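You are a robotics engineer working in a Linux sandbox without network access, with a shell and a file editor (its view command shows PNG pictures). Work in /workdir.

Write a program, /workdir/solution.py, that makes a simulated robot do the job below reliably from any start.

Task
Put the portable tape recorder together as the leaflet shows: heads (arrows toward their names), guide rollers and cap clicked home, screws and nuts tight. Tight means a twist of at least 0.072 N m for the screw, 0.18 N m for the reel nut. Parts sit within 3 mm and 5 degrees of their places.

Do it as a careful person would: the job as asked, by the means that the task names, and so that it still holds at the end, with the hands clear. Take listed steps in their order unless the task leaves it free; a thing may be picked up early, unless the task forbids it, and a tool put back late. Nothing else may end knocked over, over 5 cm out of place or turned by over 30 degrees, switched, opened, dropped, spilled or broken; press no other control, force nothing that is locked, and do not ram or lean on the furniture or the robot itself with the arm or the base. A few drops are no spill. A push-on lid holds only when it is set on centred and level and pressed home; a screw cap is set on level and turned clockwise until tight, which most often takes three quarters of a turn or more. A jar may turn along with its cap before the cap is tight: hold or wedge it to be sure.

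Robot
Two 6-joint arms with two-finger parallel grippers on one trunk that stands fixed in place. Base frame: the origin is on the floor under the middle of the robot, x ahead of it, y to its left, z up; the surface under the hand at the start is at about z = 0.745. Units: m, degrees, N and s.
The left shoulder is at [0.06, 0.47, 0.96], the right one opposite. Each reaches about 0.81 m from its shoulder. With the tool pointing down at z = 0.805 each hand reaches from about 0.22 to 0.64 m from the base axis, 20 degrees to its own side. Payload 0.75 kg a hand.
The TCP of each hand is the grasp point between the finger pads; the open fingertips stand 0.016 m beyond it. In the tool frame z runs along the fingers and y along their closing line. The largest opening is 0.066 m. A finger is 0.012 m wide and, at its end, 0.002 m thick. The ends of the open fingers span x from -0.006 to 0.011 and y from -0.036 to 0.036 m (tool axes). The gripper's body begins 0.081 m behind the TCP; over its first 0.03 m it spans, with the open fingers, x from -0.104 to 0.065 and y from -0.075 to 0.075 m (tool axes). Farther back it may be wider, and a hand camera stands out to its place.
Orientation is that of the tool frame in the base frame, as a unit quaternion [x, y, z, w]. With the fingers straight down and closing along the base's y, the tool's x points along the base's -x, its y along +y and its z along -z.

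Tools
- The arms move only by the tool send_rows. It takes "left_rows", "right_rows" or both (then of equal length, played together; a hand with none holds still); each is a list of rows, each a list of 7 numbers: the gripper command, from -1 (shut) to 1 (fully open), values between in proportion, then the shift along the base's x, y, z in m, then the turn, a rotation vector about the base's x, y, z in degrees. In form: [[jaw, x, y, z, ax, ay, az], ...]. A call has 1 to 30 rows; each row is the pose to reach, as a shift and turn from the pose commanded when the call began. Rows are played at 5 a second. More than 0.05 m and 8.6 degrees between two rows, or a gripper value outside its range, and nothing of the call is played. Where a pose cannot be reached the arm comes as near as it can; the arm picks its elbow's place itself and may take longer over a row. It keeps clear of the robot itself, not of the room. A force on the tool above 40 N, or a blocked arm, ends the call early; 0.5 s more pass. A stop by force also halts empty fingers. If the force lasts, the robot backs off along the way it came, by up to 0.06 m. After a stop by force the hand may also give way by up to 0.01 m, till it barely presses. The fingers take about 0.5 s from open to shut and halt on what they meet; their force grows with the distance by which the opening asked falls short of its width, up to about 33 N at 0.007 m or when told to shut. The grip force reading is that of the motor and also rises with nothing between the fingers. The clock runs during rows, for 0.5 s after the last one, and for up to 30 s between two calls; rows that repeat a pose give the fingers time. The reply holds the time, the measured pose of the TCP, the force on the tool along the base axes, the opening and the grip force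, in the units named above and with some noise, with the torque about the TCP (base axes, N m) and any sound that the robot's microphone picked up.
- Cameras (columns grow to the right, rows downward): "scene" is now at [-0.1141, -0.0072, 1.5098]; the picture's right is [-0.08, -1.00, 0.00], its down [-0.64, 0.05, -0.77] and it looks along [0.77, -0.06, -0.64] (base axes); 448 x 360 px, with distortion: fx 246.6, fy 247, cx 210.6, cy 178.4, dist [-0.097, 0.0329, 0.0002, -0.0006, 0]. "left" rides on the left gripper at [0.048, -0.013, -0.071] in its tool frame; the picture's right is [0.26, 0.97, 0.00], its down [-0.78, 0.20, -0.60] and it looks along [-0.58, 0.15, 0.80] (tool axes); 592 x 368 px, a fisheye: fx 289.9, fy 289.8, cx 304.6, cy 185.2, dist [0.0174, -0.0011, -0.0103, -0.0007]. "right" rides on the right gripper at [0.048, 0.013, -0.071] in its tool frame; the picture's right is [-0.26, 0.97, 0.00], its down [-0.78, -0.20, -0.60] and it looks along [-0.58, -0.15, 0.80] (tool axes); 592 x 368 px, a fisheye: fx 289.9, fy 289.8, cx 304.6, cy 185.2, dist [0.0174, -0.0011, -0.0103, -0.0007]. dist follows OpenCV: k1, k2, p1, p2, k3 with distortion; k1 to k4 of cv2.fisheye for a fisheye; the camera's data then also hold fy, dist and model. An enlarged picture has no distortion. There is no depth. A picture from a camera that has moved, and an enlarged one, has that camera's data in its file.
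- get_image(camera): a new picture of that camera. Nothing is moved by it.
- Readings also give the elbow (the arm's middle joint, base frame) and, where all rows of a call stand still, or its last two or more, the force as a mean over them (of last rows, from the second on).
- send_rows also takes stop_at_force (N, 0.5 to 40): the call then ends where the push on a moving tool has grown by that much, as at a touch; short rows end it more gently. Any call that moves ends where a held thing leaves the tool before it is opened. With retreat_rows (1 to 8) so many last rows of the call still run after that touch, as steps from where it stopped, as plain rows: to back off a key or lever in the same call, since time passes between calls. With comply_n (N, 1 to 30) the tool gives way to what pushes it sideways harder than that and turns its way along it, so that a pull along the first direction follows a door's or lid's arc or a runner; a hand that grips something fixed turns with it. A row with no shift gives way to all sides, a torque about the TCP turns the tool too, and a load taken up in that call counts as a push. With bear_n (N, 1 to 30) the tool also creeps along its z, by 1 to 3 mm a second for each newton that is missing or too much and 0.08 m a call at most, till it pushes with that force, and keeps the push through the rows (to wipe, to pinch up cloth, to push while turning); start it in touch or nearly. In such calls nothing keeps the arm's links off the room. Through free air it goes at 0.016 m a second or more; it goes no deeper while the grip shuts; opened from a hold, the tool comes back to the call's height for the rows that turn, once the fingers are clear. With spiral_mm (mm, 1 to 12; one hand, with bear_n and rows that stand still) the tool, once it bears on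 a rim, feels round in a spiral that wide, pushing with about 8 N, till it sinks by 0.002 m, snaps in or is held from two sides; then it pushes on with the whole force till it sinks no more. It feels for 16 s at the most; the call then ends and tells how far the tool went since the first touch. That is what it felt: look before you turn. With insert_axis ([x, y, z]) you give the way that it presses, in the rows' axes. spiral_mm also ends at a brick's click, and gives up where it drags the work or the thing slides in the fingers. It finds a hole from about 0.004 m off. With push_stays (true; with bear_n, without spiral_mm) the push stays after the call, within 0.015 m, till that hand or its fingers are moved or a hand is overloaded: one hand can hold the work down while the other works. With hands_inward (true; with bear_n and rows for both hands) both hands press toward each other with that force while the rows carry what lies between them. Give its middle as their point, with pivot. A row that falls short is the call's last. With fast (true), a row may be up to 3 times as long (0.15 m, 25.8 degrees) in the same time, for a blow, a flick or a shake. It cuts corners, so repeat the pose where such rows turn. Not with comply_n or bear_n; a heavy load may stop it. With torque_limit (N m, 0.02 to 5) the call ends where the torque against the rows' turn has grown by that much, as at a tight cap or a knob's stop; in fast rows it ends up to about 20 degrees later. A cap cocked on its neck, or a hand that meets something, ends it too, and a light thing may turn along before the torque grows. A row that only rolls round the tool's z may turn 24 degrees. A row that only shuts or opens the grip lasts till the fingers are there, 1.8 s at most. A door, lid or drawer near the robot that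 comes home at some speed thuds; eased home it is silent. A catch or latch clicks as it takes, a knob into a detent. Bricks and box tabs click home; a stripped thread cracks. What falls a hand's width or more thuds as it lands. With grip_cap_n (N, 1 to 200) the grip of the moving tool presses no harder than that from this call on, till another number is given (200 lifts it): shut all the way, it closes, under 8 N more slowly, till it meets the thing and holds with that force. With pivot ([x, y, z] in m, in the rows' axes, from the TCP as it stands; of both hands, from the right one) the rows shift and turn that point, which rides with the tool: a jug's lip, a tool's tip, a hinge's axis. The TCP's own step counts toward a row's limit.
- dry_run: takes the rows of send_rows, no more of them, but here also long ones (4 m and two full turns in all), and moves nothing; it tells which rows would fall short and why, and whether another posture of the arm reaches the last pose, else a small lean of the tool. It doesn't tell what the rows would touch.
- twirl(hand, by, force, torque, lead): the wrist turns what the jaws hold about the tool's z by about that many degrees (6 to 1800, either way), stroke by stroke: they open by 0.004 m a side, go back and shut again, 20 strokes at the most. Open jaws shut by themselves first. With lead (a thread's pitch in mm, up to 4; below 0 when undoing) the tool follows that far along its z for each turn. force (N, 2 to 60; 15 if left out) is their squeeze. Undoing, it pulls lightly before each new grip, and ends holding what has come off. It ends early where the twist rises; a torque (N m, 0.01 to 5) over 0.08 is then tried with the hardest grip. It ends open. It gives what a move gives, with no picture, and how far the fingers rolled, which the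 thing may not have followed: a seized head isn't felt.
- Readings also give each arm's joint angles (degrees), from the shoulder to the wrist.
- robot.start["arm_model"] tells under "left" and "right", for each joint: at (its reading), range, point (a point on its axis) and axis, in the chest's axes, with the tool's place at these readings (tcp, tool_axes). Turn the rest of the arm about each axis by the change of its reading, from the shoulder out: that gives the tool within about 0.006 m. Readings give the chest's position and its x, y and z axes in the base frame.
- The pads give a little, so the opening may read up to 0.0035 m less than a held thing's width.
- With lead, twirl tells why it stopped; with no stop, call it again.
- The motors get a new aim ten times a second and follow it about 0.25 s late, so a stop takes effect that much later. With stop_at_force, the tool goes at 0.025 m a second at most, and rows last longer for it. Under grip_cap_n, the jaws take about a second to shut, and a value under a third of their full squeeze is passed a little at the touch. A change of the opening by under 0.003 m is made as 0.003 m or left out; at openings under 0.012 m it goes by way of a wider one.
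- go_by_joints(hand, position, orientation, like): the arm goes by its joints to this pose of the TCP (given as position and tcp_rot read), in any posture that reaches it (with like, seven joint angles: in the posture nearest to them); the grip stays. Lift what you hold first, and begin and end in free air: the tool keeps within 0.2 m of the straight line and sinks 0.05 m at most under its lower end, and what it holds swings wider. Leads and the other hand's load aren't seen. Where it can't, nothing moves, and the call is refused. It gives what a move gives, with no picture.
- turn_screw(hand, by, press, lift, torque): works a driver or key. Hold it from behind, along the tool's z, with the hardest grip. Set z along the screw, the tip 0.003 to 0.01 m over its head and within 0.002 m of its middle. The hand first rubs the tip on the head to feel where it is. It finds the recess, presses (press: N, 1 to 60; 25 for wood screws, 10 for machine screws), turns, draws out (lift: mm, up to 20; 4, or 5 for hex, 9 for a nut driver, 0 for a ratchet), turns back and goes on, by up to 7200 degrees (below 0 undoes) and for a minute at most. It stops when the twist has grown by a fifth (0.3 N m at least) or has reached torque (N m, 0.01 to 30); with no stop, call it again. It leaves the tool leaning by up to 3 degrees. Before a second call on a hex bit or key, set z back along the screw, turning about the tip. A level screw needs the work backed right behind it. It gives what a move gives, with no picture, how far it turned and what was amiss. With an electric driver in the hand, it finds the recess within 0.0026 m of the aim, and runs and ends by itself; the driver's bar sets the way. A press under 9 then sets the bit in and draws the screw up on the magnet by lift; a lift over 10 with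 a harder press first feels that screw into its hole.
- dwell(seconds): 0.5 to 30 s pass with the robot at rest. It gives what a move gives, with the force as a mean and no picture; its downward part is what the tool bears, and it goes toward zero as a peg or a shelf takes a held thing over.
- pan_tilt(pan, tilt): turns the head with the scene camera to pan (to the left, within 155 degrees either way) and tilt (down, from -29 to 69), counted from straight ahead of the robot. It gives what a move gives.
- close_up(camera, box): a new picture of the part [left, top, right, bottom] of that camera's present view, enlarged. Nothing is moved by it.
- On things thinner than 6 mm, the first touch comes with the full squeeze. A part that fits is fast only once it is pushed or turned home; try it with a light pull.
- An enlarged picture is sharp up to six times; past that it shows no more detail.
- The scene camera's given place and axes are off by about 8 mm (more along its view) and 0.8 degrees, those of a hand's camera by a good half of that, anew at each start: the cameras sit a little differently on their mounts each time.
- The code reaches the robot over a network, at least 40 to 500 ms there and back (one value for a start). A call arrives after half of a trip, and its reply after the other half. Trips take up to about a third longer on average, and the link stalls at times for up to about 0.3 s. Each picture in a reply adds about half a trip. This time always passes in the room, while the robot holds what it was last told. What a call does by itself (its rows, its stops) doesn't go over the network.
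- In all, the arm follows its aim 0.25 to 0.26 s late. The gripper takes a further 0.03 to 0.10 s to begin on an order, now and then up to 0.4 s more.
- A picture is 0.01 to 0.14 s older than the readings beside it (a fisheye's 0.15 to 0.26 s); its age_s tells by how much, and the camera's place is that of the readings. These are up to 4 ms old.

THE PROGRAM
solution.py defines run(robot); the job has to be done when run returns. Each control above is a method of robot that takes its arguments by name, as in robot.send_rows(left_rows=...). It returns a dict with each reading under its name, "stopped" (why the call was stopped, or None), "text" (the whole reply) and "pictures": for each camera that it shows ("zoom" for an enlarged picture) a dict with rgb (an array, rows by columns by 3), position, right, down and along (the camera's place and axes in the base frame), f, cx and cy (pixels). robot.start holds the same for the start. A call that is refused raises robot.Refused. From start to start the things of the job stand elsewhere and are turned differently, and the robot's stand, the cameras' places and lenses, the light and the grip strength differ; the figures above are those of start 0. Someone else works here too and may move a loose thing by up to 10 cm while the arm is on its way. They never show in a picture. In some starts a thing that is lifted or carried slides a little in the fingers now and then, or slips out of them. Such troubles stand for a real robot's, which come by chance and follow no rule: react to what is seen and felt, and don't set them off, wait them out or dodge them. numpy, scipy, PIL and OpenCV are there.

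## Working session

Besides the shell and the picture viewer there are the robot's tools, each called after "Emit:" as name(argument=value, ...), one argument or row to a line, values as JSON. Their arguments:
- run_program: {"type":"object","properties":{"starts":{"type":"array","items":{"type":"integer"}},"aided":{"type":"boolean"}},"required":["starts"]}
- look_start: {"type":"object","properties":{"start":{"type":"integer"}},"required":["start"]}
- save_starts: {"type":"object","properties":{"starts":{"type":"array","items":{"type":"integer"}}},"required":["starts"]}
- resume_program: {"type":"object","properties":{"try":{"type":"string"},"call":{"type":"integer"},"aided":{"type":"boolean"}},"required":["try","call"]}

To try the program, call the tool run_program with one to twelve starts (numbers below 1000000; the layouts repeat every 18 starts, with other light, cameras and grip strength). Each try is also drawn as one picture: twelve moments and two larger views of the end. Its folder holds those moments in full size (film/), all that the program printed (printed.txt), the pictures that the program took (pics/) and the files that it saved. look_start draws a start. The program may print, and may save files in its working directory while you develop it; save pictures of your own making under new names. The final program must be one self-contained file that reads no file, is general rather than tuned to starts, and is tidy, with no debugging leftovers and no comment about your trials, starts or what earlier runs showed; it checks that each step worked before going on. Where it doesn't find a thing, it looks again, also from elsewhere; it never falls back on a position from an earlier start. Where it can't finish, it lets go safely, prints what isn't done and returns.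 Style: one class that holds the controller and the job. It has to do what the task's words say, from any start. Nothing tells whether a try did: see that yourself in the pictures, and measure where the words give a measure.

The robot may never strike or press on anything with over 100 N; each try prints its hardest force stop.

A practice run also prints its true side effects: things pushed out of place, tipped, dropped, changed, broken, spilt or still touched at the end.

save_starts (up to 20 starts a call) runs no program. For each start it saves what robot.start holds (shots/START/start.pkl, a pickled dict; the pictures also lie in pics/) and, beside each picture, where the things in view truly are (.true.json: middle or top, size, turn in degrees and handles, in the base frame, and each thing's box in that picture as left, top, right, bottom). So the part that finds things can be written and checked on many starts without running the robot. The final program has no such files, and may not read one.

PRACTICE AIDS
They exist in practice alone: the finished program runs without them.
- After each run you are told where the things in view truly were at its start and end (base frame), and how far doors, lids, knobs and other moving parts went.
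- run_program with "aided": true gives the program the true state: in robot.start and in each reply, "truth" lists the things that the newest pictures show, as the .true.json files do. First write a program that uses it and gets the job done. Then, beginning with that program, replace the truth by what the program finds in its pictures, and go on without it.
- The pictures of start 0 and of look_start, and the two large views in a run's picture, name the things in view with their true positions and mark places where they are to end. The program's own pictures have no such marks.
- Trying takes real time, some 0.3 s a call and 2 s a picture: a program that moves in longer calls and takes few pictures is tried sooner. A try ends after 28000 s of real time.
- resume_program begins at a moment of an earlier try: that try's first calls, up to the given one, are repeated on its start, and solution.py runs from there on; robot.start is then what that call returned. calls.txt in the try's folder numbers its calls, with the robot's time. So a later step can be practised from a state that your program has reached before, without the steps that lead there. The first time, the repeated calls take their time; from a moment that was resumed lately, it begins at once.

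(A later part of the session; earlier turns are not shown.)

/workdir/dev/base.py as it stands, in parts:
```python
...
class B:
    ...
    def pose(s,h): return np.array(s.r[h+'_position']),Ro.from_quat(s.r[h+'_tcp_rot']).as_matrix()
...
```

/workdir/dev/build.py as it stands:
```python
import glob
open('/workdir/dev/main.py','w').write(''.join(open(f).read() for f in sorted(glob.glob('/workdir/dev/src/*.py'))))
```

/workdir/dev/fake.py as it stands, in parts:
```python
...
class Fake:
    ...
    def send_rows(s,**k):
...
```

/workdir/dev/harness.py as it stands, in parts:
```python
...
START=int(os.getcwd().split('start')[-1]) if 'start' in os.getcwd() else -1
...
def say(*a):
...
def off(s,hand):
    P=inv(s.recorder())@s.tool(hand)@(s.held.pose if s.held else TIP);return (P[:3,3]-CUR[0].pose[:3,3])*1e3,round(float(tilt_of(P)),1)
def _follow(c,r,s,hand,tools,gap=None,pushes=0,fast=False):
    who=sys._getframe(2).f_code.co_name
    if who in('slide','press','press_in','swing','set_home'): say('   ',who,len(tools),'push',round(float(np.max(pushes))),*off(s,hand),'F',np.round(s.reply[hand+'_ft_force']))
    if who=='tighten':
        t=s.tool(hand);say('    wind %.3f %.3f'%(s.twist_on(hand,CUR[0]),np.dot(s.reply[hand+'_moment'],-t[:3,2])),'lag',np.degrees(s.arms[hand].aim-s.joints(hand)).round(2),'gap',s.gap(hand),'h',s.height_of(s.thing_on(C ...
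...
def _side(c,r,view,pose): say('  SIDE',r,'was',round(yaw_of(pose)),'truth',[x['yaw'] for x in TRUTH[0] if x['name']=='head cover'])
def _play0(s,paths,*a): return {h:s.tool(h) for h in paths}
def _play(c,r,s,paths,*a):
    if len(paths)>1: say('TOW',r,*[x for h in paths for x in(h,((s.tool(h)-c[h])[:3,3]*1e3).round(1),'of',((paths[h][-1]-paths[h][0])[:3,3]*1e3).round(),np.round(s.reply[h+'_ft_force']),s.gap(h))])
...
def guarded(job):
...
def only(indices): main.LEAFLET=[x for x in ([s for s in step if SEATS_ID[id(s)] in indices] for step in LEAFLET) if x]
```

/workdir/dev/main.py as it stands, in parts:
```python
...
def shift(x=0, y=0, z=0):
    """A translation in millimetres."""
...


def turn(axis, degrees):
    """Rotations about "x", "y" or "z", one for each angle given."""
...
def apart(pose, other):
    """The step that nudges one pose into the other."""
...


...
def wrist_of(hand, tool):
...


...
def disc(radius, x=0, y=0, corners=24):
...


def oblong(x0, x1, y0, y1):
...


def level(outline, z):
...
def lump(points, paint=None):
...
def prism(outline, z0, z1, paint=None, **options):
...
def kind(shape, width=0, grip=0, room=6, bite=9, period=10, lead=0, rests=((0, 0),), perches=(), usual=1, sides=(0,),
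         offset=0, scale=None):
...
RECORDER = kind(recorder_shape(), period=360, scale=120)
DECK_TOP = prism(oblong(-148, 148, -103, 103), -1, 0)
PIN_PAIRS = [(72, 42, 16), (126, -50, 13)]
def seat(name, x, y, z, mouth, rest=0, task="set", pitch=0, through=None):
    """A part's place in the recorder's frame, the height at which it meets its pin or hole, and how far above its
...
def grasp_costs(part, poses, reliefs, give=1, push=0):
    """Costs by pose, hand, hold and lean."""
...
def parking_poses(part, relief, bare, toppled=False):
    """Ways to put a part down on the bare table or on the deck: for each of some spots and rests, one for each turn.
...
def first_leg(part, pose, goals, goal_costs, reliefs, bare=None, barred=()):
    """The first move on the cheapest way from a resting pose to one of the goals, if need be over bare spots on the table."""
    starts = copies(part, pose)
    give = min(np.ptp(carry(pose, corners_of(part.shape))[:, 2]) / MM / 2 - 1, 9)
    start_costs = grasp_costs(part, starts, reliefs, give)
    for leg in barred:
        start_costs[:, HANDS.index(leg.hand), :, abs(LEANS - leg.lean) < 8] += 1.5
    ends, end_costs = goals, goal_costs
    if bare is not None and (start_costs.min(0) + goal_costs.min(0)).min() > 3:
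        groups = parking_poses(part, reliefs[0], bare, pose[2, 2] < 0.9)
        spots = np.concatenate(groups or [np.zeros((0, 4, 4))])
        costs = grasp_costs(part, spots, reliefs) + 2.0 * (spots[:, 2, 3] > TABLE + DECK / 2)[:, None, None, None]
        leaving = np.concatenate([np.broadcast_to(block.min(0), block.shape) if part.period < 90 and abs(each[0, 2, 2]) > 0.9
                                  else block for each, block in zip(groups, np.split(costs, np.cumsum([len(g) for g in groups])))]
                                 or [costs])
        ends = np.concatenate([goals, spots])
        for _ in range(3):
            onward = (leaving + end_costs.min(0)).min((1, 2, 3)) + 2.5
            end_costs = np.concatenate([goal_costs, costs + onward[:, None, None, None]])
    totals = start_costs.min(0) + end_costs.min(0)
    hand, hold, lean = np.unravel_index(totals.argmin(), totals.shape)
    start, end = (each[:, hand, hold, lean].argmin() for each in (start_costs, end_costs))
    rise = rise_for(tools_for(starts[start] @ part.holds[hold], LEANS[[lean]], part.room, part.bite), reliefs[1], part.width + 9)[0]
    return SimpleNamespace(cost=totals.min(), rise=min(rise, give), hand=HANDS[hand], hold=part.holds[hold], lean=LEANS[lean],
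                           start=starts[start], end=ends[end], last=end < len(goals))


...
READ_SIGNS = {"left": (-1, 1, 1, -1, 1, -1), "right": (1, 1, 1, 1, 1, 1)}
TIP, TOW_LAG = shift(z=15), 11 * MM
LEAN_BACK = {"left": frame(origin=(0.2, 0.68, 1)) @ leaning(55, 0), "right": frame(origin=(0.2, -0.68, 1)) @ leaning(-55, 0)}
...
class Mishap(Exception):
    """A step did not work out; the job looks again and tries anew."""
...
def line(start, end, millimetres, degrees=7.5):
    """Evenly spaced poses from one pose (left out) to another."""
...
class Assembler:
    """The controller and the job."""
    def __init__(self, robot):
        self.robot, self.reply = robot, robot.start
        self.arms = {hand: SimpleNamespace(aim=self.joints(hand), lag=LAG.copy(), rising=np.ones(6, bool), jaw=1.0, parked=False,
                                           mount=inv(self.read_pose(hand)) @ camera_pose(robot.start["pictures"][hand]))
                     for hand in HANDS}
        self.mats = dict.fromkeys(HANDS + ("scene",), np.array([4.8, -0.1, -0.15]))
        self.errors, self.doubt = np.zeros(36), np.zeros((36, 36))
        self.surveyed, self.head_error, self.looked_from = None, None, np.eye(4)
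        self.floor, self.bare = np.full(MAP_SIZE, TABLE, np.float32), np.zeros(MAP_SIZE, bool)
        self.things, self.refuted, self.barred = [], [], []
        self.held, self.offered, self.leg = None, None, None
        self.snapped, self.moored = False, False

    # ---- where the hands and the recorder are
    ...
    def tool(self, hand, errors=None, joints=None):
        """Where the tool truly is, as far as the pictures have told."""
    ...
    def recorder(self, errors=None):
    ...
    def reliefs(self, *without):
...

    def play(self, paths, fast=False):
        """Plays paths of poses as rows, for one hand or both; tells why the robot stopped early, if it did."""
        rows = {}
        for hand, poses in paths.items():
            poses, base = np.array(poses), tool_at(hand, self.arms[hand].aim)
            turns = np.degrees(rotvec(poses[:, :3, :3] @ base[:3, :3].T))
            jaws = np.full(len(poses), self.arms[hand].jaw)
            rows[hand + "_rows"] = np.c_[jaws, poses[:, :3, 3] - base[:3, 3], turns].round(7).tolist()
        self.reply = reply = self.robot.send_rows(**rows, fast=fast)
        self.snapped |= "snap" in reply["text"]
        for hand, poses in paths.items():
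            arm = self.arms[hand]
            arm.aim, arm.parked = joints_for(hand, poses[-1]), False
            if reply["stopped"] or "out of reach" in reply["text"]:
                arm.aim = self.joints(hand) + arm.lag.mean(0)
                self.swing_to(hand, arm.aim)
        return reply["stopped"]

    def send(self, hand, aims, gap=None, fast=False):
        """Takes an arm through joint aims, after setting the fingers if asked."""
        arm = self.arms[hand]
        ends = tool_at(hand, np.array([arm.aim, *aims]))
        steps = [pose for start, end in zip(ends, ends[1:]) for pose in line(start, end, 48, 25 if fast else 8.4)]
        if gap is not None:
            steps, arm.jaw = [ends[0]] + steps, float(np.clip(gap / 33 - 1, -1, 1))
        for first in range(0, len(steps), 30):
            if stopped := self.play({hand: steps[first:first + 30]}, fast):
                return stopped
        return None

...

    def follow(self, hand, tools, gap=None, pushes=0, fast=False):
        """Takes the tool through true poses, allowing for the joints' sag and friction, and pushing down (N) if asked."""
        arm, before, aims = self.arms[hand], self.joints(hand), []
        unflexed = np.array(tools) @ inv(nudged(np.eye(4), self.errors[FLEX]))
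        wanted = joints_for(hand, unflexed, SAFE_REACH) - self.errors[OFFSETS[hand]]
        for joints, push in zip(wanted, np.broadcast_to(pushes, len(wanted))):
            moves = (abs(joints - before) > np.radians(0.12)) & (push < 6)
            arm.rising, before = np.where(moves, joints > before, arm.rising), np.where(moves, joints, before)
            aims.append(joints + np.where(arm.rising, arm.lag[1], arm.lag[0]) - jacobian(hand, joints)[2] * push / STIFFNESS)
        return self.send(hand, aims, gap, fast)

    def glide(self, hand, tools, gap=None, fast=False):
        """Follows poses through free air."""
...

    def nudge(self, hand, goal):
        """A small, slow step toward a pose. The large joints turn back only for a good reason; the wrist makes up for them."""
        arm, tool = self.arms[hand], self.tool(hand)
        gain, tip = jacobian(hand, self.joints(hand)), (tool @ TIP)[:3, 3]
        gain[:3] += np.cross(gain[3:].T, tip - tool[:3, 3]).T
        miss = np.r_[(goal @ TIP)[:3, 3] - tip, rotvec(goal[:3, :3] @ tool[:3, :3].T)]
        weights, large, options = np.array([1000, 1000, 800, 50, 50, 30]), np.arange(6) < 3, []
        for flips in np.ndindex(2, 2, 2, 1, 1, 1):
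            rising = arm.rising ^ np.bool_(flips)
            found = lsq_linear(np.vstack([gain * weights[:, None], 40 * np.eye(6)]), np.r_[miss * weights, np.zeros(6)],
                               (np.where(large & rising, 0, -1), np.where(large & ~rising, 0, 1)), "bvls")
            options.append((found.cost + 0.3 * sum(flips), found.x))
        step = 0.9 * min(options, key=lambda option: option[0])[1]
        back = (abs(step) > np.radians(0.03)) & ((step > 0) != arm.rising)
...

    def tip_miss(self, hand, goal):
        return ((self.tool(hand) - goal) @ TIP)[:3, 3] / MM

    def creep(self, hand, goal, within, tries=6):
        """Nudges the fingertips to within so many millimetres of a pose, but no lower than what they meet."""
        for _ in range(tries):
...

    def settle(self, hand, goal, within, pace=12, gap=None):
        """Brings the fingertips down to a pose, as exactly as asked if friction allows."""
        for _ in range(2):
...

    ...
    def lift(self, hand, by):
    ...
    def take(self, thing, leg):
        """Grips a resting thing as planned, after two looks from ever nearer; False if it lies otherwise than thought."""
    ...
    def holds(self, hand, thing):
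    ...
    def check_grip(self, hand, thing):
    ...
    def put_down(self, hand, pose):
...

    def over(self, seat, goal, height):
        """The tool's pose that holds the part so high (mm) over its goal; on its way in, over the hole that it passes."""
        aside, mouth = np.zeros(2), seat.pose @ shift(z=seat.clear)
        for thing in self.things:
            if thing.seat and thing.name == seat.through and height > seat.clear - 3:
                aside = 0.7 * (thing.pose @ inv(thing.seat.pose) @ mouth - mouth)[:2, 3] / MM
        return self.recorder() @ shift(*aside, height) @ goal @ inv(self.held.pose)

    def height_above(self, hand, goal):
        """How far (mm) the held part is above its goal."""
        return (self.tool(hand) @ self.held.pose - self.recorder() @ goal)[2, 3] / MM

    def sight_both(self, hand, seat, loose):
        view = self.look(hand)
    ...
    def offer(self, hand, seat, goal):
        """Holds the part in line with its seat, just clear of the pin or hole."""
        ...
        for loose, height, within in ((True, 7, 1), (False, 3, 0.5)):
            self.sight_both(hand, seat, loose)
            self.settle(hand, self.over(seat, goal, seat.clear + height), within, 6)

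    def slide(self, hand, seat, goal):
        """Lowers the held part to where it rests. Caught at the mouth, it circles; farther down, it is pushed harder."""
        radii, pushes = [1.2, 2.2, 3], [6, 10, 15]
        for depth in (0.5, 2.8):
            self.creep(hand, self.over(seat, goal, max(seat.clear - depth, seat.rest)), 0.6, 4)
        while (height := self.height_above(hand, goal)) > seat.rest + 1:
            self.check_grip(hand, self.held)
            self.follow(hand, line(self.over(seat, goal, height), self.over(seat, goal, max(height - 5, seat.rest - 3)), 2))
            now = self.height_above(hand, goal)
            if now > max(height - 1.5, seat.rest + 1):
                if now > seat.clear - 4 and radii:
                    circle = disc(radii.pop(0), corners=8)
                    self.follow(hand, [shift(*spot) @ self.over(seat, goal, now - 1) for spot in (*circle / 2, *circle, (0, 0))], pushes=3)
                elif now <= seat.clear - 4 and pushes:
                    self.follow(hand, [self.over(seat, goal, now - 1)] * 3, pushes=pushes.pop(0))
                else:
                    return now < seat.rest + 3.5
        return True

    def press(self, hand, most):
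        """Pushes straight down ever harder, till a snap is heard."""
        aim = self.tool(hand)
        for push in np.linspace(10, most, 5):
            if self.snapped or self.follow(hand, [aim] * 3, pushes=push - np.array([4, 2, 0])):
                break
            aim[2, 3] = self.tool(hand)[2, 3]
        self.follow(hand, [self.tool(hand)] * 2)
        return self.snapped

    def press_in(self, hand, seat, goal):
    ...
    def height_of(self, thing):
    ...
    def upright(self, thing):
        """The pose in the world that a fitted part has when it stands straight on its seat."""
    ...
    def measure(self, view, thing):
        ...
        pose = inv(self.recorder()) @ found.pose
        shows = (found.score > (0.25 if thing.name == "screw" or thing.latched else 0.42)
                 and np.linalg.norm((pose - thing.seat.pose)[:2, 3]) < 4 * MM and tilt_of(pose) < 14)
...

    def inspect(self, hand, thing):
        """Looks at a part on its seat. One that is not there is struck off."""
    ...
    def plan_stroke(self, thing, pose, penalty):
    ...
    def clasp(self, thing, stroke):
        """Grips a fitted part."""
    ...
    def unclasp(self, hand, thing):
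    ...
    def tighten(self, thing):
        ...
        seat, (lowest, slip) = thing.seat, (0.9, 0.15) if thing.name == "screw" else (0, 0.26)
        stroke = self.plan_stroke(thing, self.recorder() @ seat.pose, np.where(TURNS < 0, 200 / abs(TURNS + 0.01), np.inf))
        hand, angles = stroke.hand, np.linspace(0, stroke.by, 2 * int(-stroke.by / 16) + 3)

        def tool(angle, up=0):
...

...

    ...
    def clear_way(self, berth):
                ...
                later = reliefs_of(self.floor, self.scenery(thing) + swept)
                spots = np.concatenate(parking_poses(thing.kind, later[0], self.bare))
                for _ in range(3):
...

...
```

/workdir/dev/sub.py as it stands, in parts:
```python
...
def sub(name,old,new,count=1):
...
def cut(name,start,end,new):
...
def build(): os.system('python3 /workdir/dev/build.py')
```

```bash
cd /workdir/dev; cat t_wind.py; python3 t_wind.py 029 screw | cut -c1-330; python3 t_wind.py 029 nut | cut -c1-330
```

```text
import glob,re,sys,numpy as np
for f in sorted(glob.glob('/workdir/runs/%s*/log.txt'%sys.argv[1])):
    L=[l.rstrip() for l in open(f) if '##' not in l]+['0 ===== x 0 end'];W=[];seen=set()
    for l in L:
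        if '=====' in l:
            if W and tag not in seen and sys.argv[2] in tag:
                w=np.array(W);print(f.split('/')[-2][9:],tag[-2:],st,'n%d %ds free %.2f..%.2f m%.2f |'%(len(W),float(l.split()[0])-t0,w[:6,0].min(),w[:max(len(w)-10,4),0].max(),np.median(w[:max(len(w)-10,4),0])),*['%d%s/%.1f'%(a*100,'L' if g<5 else '',h) for a,g,h in W[-11:]]);seen.add(tag)
            W=[];tag=' '.join(l.split()[2:-1]);t0=float(l.split()[0])
        if 'STROKE' in l: p=l.split();st=p[2][0]+p[3]+'t'+p[-1][:2]
        m=re.search(r'wind (\S+) .* gap (\S+) h (\S+)',l)
        if m: W.append([float(x) for x in m.groups()])
144  4 r-90t34 n32 305s free 0.05..0.12 m0.09 | 9/0.0 15/0.0 13/0.0 0L/-0.3 21/-0.3 9/-0.3 -5L/-0.3 0L/-0.2 -4L/-0.2 -4L/-0.2 20/-0.2
144  5 r-240t0. n11 183s free 0.06..0.13 m0.09 | 8/3.2 9/2.6 9/2.1 13/1.6 9/0.3 6/0.0 8/0.0 10/0.0 18/-0.5 14/-0.5 22/-0.5
145  4 l-130t25 n19 216s free 0.06..0.10 m0.08 | 9/0.9 8/0.6 8/0.3 12/0.0 9/-0.1 5/-0.1 13/-0.1 8/-0.1 16/-1.3 16/-1.3 17/-1.3
145  5 r-120t34 n23 230s free 0.05..0.14 m0.11 | 12/0.3 6/0.0 8/0.0 8/0.0 12/-0.6 18/-0.6 16/-0.6 6/-0.6 19/-1.1 18/-1.1 20/-1.1
147  4 l-110t35 n24 249s free 0.05..0.10 m0.09 | 8/0.1 9/0.0 10/0.0 7/-0.8 5/-0.8 8/-0.8 15L/-0.8 9/-1.6 13/-1.6 10/-1.6 11/-1.6
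147  5 r-240t0. n10 181s free 0.06..0.12 m0.11 | 10/2.7 12/2.1 11/1.6 5/1.1 15/0.1 9/0.0 11/0.0 10/0.0 13/-0.6 15/-0.6
149  4 l-240t5. n12 185s free 0.08..0.13 m0.10 | 10/2.7 8/2.2 12/1.6 12/1.8 10/1.2 12/0.7 10/0.1 10/-0.6 17/-0.6 23/-0.6 18/-0.6
149  5 l-100t30 n27 252s free 0.05..0.10 m0.08 | 5/0.0 11/0.0 4/0.0 8/0.0 13/-0.8 14/-0.8 13/-0.8 10/-0.8 10/-1.0 17/-1.0 11/-1.0
150  4 l-100t39 n26 265s free 0.04..0.12 m0.09 | 4/0.0 10/-0.1 7/-0.1 12/-0.1 8/-0.1 11/-0.7 16/-0.7 11/-0.7 18/-0.7 16/-1.3 14/-1.3
150  5 r-100t30 n32 328s free 0.06..0.15 m0.08 | 15/-0.2 14/-0.2 15/-0.2 12/-0.7 3L/-0.7 -7L/-0.7 0L/-0.7 12/-0.8 -2L/-0.8 18/-0.8 -5L/-0.8
153  4 l-100t34 n27 264s free 0.05..0.11 m0.08 | 10/0.0 7/0.0 4/0.0 5/0.0 12/-0.6 7/-0.6 12/-0.6 7/-0.6 14/-1.5 17/-1.5 17/-1.5
153  5 r-130t25 n22 237s free 0.04..0.11 m0.08 | 8/0.5 4/0.0 8/0.0 8/0.0 7/0.0 14/-0.5 11/-0.5 12/-0.5 7/-0.5 6/-0.7 9/-0.7
156  4 l-110t35 n22 214s free 0.07..0.13 m0.08 | 7/1.0 9/0.4 7/0.1 8/0.0 10/0.0 9/-0.4 6/-0.4 12/-0.4 19/-0.4 19/-1.1 19/-1.1
159  4 l-240t5. n11 167s free 0.05..0.09 m0.07 | 4/3.4 6/2.9 8/2.3 6/1.8 9/0.9 9/0.4 7/0.0 6/0.0 16/-0.5 17/-0.5 17/-0.5
159  5 l-110t30 n22 212s free 0.04..0.14 m0.06 | 6/0.3 9/0.3 7/0.0 9/0.0 6/0.0 6/-0.7 5/-0.7 3/-0.7 16/-0.7 17/-1.4 0L/-1.4
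144 15 r-60t49 n45 368s free 0.06..0.14 m0.10 | 12/0.1 8/0.0 38/0.1 18/0.0 19/0.0 21/0.0 21/0.0 23/0.0 24/0.0 20/0.0 25/0.0
145 15 l-80t40 n29 281s free 0.08..0.14 m0.11 | 7/1.7 12/1.5 12/1.3 11/1.1 9/0.8 14/0.6 8/0.5 9/0.3 61/0.1 54/0.0 52/0.0
145 16 r-70t44 n33 -2072s free 0.08..0.14 m0.11 | 10/1.5 9/1.3 7/1.3 10/1.1 11/0.9 14/0.7 9/0.4 11/0.2 44/0.0 46/0.0 43/0.0
147 15 l-60t45 n45 409s free 0.04..0.17 m0.09 | 16/0.1 34/0.0 25/-0.1 23/-0.1 23/-0.1 16/-0.1 14/-0.2 17/-0.2 28/-0.2 25/-0.2 17/-0.2
147 16 r-90t40 n31 -2610s free 0.09..0.12 m0.10 | 10/0.6 12/0.3 6/0.1 50/0.0 26/0.0 23/0.0 29/0.0 29/0.0 24/0.0 29/0.0 29/0.0
149 15 l-110t29 n25 251s free 0.06..0.11 m0.08 | 8/1.1 8/0.8 10/0.7 9/0.3 9/0.0 32/0.0 19/-0.2 27/-0.2 29/-0.2 18/-0.2 20/-0.2
149 16 r-80t44 n29 -2251s free 0.10..0.17 m0.11 | 10/1.7 15/1.5 7/1.3 9/1.1 11/0.8 14/0.6 7/0.2 13/0.0 39/0.0 33/0.0 41/0.0
150 15 l-50t50 n54 438s free 0.05..0.14 m0.10 | 9/0.0 20/-0.0 42/-0.0 23/-0.0 26/-0.0 25/0.0 27/0.0 25/0.0 22/0.0 27/-0.1 30/-0.1
150 16 r-70t45 n35 -2423s free 0.09..0.15 m0.11 | 9/1.1 8/0.8 6/0.7 8/0.5 8/0.3 13/0.1 17/0.0 19/0.0 40/0.0 41/0.0 42/0.0
153 15 l-70t44 n34 296s free 0.09..0.14 m0.10 | 11/1.3 10/1.0 7/0.8 8/0.6 9/0.4 4/0.3 10/0.1 9/0.0 42/0.0 45/-0.2 46/-0.2
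153 16 r-80t40 n29 -2080s free 0.08..0.13 m0.09 | 11/1.5 9/1.3 12/1.3 11/1.1 5/0.9 5/0.7 10/0.2 11/0.0 30/0.0 53/0.0 50/0.0
159 15 l-120t34 n20 207s free 0.10..0.14 m0.12 | 13/2.4 10/2.1 9/1.8 14/1.6 11/1.3 6/0.9 7/0.6 8/0.3 30/0.0 31/0.0 28/0.0
159 16 r-70t49 n33 -1954s free 0.07..0.15 m0.11 | 10/1.4 9/1.2 8/1.0 9/0.8 6/0.7 11/0.5 8/0.3 11/0.1 40/0.0 38/0.0 40/-0.0
```

```bash
cd /workdir/dev; python3 - <<'E'
from sub import *
# options through to send_rows
sub('e_robot','def play(self, paths, fast=False):','def play(self, paths, **options):')
sub('e_robot','self.robot.send_rows(**rows, fast=fast)','self.robot.send_rows(**rows, **options)')
sub('e_robot','def send(self, hand, aims, gap=None, fast=False):','def send(self, hand, aims, gap=None, **options):')
sub('e_robot','25 if fast else 8.4','25 if options.get("fast") else 8.4')
sub('e_robot','steps[first:first + 30]}, fast)','steps[first:first + 30]}, **options)')
sub('e_robot','def follow(self, hand, tools, gap=None, pushes=0, fast=False):','def follow(self, hand, tools, gap=None, pushes=0, **options):')
sub('e_robot','return self.send(hand, aims, gap, fast)','return self.send(hand, aims, gap, **options)')
sub('/workdir/dev/harness.py','pushes=0,fast=False):','pushes=0,**k):')
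sub('/workdir/dev/harness.py','def _play0(s,paths,*a):','def _play0(s,paths,**k):')
sub('/workdir/dev/harness.py','def _play(c,r,s,paths,*a):','def _play(c,r,s,paths,**k):')
# the controlled point
sub('e_robot','''    def nudge(self, hand, goal):''','''    def tip(self, tool):
        """The point that has to be placed exactly: the fingertips, or the leading end of the held part."""
        return (tool @ (self.held.pose @ shift(z=self.held.kind.lead) if self.held else FINGERTIPS))[:3, 3]

    def nudge(self, hand, goal):''')
sub('e_robot','TIP, TOW_LAG =','FINGERTIPS, TOW_LAG =')
sub('e_robot','(tool @ TIP)[:3, 3]','self.tip(tool)')
sub('e_robot','(goal @ TIP)[:3, 3] - tip','self.tip(goal) - tip')
sub('e_robot','return ((self.tool(hand) - goal) @ TIP)[:3, 3] / MM','return (self.tip(self.tool(hand)) - self.tip(goal)) / MM')
sub('e_robot','"""Nudges the fingertips to within','"""Nudges the tip to within')
sub('e_robot','but no lower than what they meet','but no lower than what it meets')
sub('e_robot','"""Brings the fingertips down to a pose','"""Brings the tool down to a pose')
sub('/workdir/dev/harness.py','else TIP)','else FINGERTIPS)')
cut('f_job','    def over(self, seat, goal, height):','    def height_above(','''    def over(self, seat, goal, height):
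        """The tool's pose that holds the part so high (mm) over its goal."""
        return self.recorder() @ shift(z=height) @ goal @ inv(self.held.pose)

    def aside(self, seat):
        """The shift from a seat's axis toward the hole of the loose part that has to be passed on the way there."""
        mouth = seat.pose @ shift(z=seat.clear)
        for thing in self.things:
            if thing.seat and thing.name == seat.through:
                return shift(*0.7 * (self.recorder() @ (thing.pose @ inv(thing.seat.pose) @ mouth - mouth))[:2, 3] / MM)
        return np.eye(4)

''')
cut('f_job','            self.sight_both(hand, seat, loose)\n            self.settle(hand, self.over(seat, goal, seat.clear + height)','    def press(self','''            self.sight_both(hand, seat, loose)
            if np.linalg.norm(wrist_of(hand, self.over(seat, goal, seat.rest))) > SAFE_REACH + (1 if seat.through else 6) * MM:
                raise Mishap(f"the {seat.name} has turned in the fingers, and its place is now out of reach")
            self.settle(hand, self.aside(seat) @ self.over(seat, goal, seat.clear + height), within, 6)

    def enter(self, hand, seat, goal):
        """Eases the held part onto its pin or into its hole. A screw enters the cover first, and draws it into line."""
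        for aside, depths in ([(self.aside(seat), (0.3, 1.8)), (np.eye(4), (1.8, 4.5))] if seat.through else [(np.eye(4), (0.5, 2.8))]):
            for depth in depths:
                self.creep(hand, aside @ self.over(seat, goal, max(seat.clear - depth, seat.rest)), 0.45 if seat.through else 0.6, 4)

    def slide(self, hand, seat, goal):
        """Lowers the held part to where it rests; False if it does not get there. Farther down, a caught part is pushed
        harder. At the mouth it circles, but not a screw, which that would tilt in the fingers."""
        radii, mouth = ([], seat.clear - 5) if seat.through else ([1.2, 2.2, 3], seat.clear - 4)
        pushes = [6, 10, 15]
        self.enter(hand, seat, goal)
        while (height := self.height_above(hand, goal)) > seat.rest + 1:
            self.check_grip(hand, self.held)
            self.follow(hand, line(self.over(seat, goal, height), self.over(seat, goal, max(height - 5, seat.rest - 3)), 2))
            now = self.height_above(hand, goal)
            if now > max(height - 1.5, seat.rest + 1):
                if now > mouth and radii:
                    circle = disc(radii.pop(0), corners=8)
                    self.follow(hand, [shift(*spot) @ self.over(seat, goal, now - 1) for spot in (*circle / 2, *circle, (0, 0))], pushes=3)
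                elif now <= mouth and pushes:
                    self.follow(hand, [self.over(seat, goal, now - 1)] * 3, pushes=pushes.pop(0))
                else:
                    return now < seat.rest + 3.5
        return True

''')
sub('f_job','''        for _ in range(3):
            self.offer(hand, seat, goal)
            if self.slide(hand, seat, goal) and''','''        for spot in ((0, 0), (0, 0), *disc(0.8, corners=4 if seat.through else 1)):
            self.offer(hand, seat, goal)
            if self.slide(hand, seat, shift(*spot) @ goal) and''')
sub('f_job','(0.25 if thing.name == "screw" or thing.latched else 0.42)','(0.25 if thing.latched else 0.42)')
sub('f_job','''self.plan_stroke(thing, self.recorder() @ seat.pose, np.where''','''self.plan_stroke(thing, shift(z=lowest + 0.7) @ self.recorder() @ seat.pose, np.where''')
cut('f_job','                spots = np.concatenate(parking_poses(','        self.leg = None\n\n    def tow','''                spots = np.concatenate(parking_poses(thing.kind, later[0], self.bare) or [np.zeros((0, 4, 4))])
                for _ in range(3 if len(spots) else 0):
                    leg = first_leg(thing.kind, thing.pose, spots, grasp_costs(thing.kind, spots, later), self.reliefs(thing))
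                    if np.isfinite(leg.cost) and self.take(thing, leg):
                        self.put_down(leg.hand, leg.end)
                        break
''')
sub('b_shapes','DECK_TOP = prism(oblong(-148, 148, -103, 103), -1, 0)','DECK_TOP = lump(np.vstack([level(oblong(-x, x, -y, y), z) for x, y, z in ((148, 80, 0), (125, 103, 0), (99, 99, -1))]))')
build()
E
cat exp9.py full.py; grep -n "DECK_TOP" src/*.py | cut -c1-170
```

```text
from harness import *
def job(s):
    LIMIT.update(time=620,mishaps=4)
    if START%18 not in (4,10): only([3,5] if START%18 in (1,9) else [11,13,15] if START%18 in (0,6) else [12,14,16])
    s.run()
run=guarded(job)
from harness import *
def job(s):
    LIMIT.update(time=3500,mishaps=5);s.run()
run=guarded(job)
src/b_shapes.py:249:DECK_TOP = lump(np.vstack([level(oblong(-x, x, -y, y), z) for x, y, z in ((148, 80, 0), (125, 103, 0), (99, 99, -1))]))
src/e_robot.py:295:        add_paints(view, self.mats[camera], silhouette(view, placed(DECK_TOP, self.recorder())) if on_deck else None)
src/e_robot.py:432:            blank(view, ~silhouette(view, placed(DECK_TOP, self.recorder())) | silhouette(view, scenery[1:], 2))
```

```bash
cd /workdir/dev; cat > exp10.py <<'E'
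from harness import *
def tighten(self, thing):
    seat, (lowest, limit) = thing.seat, (0.9, (0.075,0.1)[START%2]) if thing.name == "screw" else (0, (0.19,0.24)[START%2])
    stroke = self.plan_stroke(thing, shift(z=lowest + 0.7) @ self.recorder() @ seat.pose, np.where(TURNS < 0, 200 / abs(TURNS + 0.01), np.inf))
    hand, angles = stroke.hand, np.linspace(0, stroke.by, 2 * int(-stroke.by / 16) + 3)
    def tool(angle, up=0):
        return shift(z=up + max(lowest - self.height_of(thing), 0)) @ self.upright(thing) @ turn("z", angle) @ stroke.grasp
    self.clasp(thing, stroke)
    advance, left, went, stops = -stroke.by / 360 * seat.pitch, seat.rest + 2, 0, 0
    for count in itertools.count(1):
        left = min(left, self.height_of(thing) + 2.5)
        thing.pose[2, 3] -= np.clip(self.height_of(thing), 0, advance) * MM
        stopped = self.follow(hand, [tool(angle) for angle in angles[1:]], 0, pushes=2, torque_limit=limit)
        turned = np.degrees(np.linalg.norm(apart(tool(0), self.tool(hand))[3:]));turned = -stroke.by if not stopped else turned
        say('    TQ',limit,'turned',round(turned),'of',-stroke.by,'went',went,'gap',self.gap(hand),'h',self.height_of(thing),(stopped or '')[:100])
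        if self.holds(hand, thing):
            went += turned/360*seat.pitch
            left -= advance*(1 if went>seat.rest-.3 else turned/-stroke.by)
        else: left -= advance/3
        stops += bool(stopped) and went>seat.rest-.8
        if left < 0 or stops>3 or count * advance > seat.rest + 5:
            break
        self.glide(hand, [tool(angle, 5) for angle in angles[::-2] if -angle<turned+8] + [tool(0, 3)] * 2, thing.kind.width + 12, fast=True)
        if count % 4 == 0:
            self.inspect(hand, thing)
        self.creep(hand, tool(0), 1, 3)
    self.unclasp(hand, thing)
main.Assembler.tighten=tighten
_slide=main.Assembler.slide
REP={}
def again(s,hand,seat,goal):
    r=_slide(s,hand,seat,goal)
    if seat.through:
        say('SLID',r)
        while r and REP.setdefault(id(seat),0)<1 and START%18 not in(4,10,14):
            REP[id(seat)]+=1;s.lift(hand,seat.clear+5-s.height_above(hand,goal));s.offer(hand,seat,goal);r=_slide(s,hand,seat,goal);say('SLID',r)
    return r
main.Assembler.slide=again
def job(s):
    LIMIT.update(time=900,mishaps=4);L=START%18
    only([0,3,4] if L==14 else [11,13,15] if L in(0,13) else [12,14,16] if L==17 else [3,4,5])
    s.run()
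run=guarded(job)
E
cat tf.py; cat ../solution.py; cd /tmp/fake/start3 && timeout 550 python3 /workdir/dev/tf.py exp10; grep -E "CRASH|END|ENOUGH|MISHAP|=====|SLID|TQ" -A0 log.txt | cut -c1-150 | head -40
```

```text
import sys,os;sys.path.insert(0,'/workdir/dev')
from fake import *
import harness,importlib
exp=importlib.import_module(sys.argv[1])
real=harness._fit
harness._fit=lambda v,s,g,c,k=4: SimpleNamespace(pose=g,score=.9,information=np.eye(6)*1e6,points=100) if hasattr(v,'hand') or v.size[0]==592 else real(v,s,g,c,k)
rf=main.find
def find(v,t,rests,p,*a):
    if not hasattr(v,'hand'): return rf(v,t,rests,p,*a)
    rf(v,t,rests[:1],p,*a);s=harness.A[0];th=min(s.things,key=lambda x:np.linalg.norm(s.pose_of(x)[:2,3]-p[:2]));r=main.fit(v,t.shape,s.pose_of(th),None);r.colour=.8;return r
main.find=find

main.Assembler.holds=lambda s,h,t: True
f=Fake(harness.START);f.width=lambda:.018
exp.run(f)
import sys
sys.path.insert(0,'/workdir/dev')
from full import run
[42, 139, 132, 211][120, 139, 210, 211][199, 139, 289, 211][277, 139, 367, 211][42, 182, 132, 254][120, 182, 210, 254][199, 182, 289, 254][277, 182, 367, 254]    51 ===== head cover 3 insert
--
    51 ===== head cover 3 insert
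--
    99 ===== head cover 3 finish
--
    99 ===== screw 4 insert
--
   166 SLID True
--
   210 SLID True
--
   217 ===== screw 5 insert
--
   304 SLID True
--
   338 SLID True
--
   345 ===== screw 4 finish
--
   359     TQ 0.1 turned 100 of 100 went 0 gap 18.0 h -0.65 
--
   367     TQ 0.1 turned 100 of 100 went 0.22 gap 18.0 h -0.65 
--
   374     TQ 0.1 turned 100 of 100 went 0.44 gap 18.0 h -0.65 
--
   382     TQ 0.1 turned 100 of 100 went 0.67 gap 18.0 h -0.65 
--
   390     TQ 0.1 turned 100 of 100 went 0.89 gap 18.0 h -0.65 
--
   397     TQ 0.1 turned 100 of 100 went 1.11 gap 18.0 h -0.65 
--
   405     TQ 0.1 turned 100 of 100 went 1.33 gap 18.0 h -0.65 
--
   412     TQ 0.1 turned 100 of 100 went 1.56 gap 18.0 h -0.65 
--
   421     TQ 0.1 turned 100 of 100 went 1.78 gap 18.0 h -0.65 
--
   424 ===== screw 5 finish
--
```

```bash
cd /tmp/fake/start3; grep -E "CRASH|END|ENOUGH|MISHAP" log.txt | cut -c1-150; cd /workdir; printf "import sys\nsys.path.insert(0,'/workdir/dev')\nfrom exp10 import run\n" > solution.py
```

```text
   452 END 3 done; mishaps 0 cpu 75.63 MB 252
```

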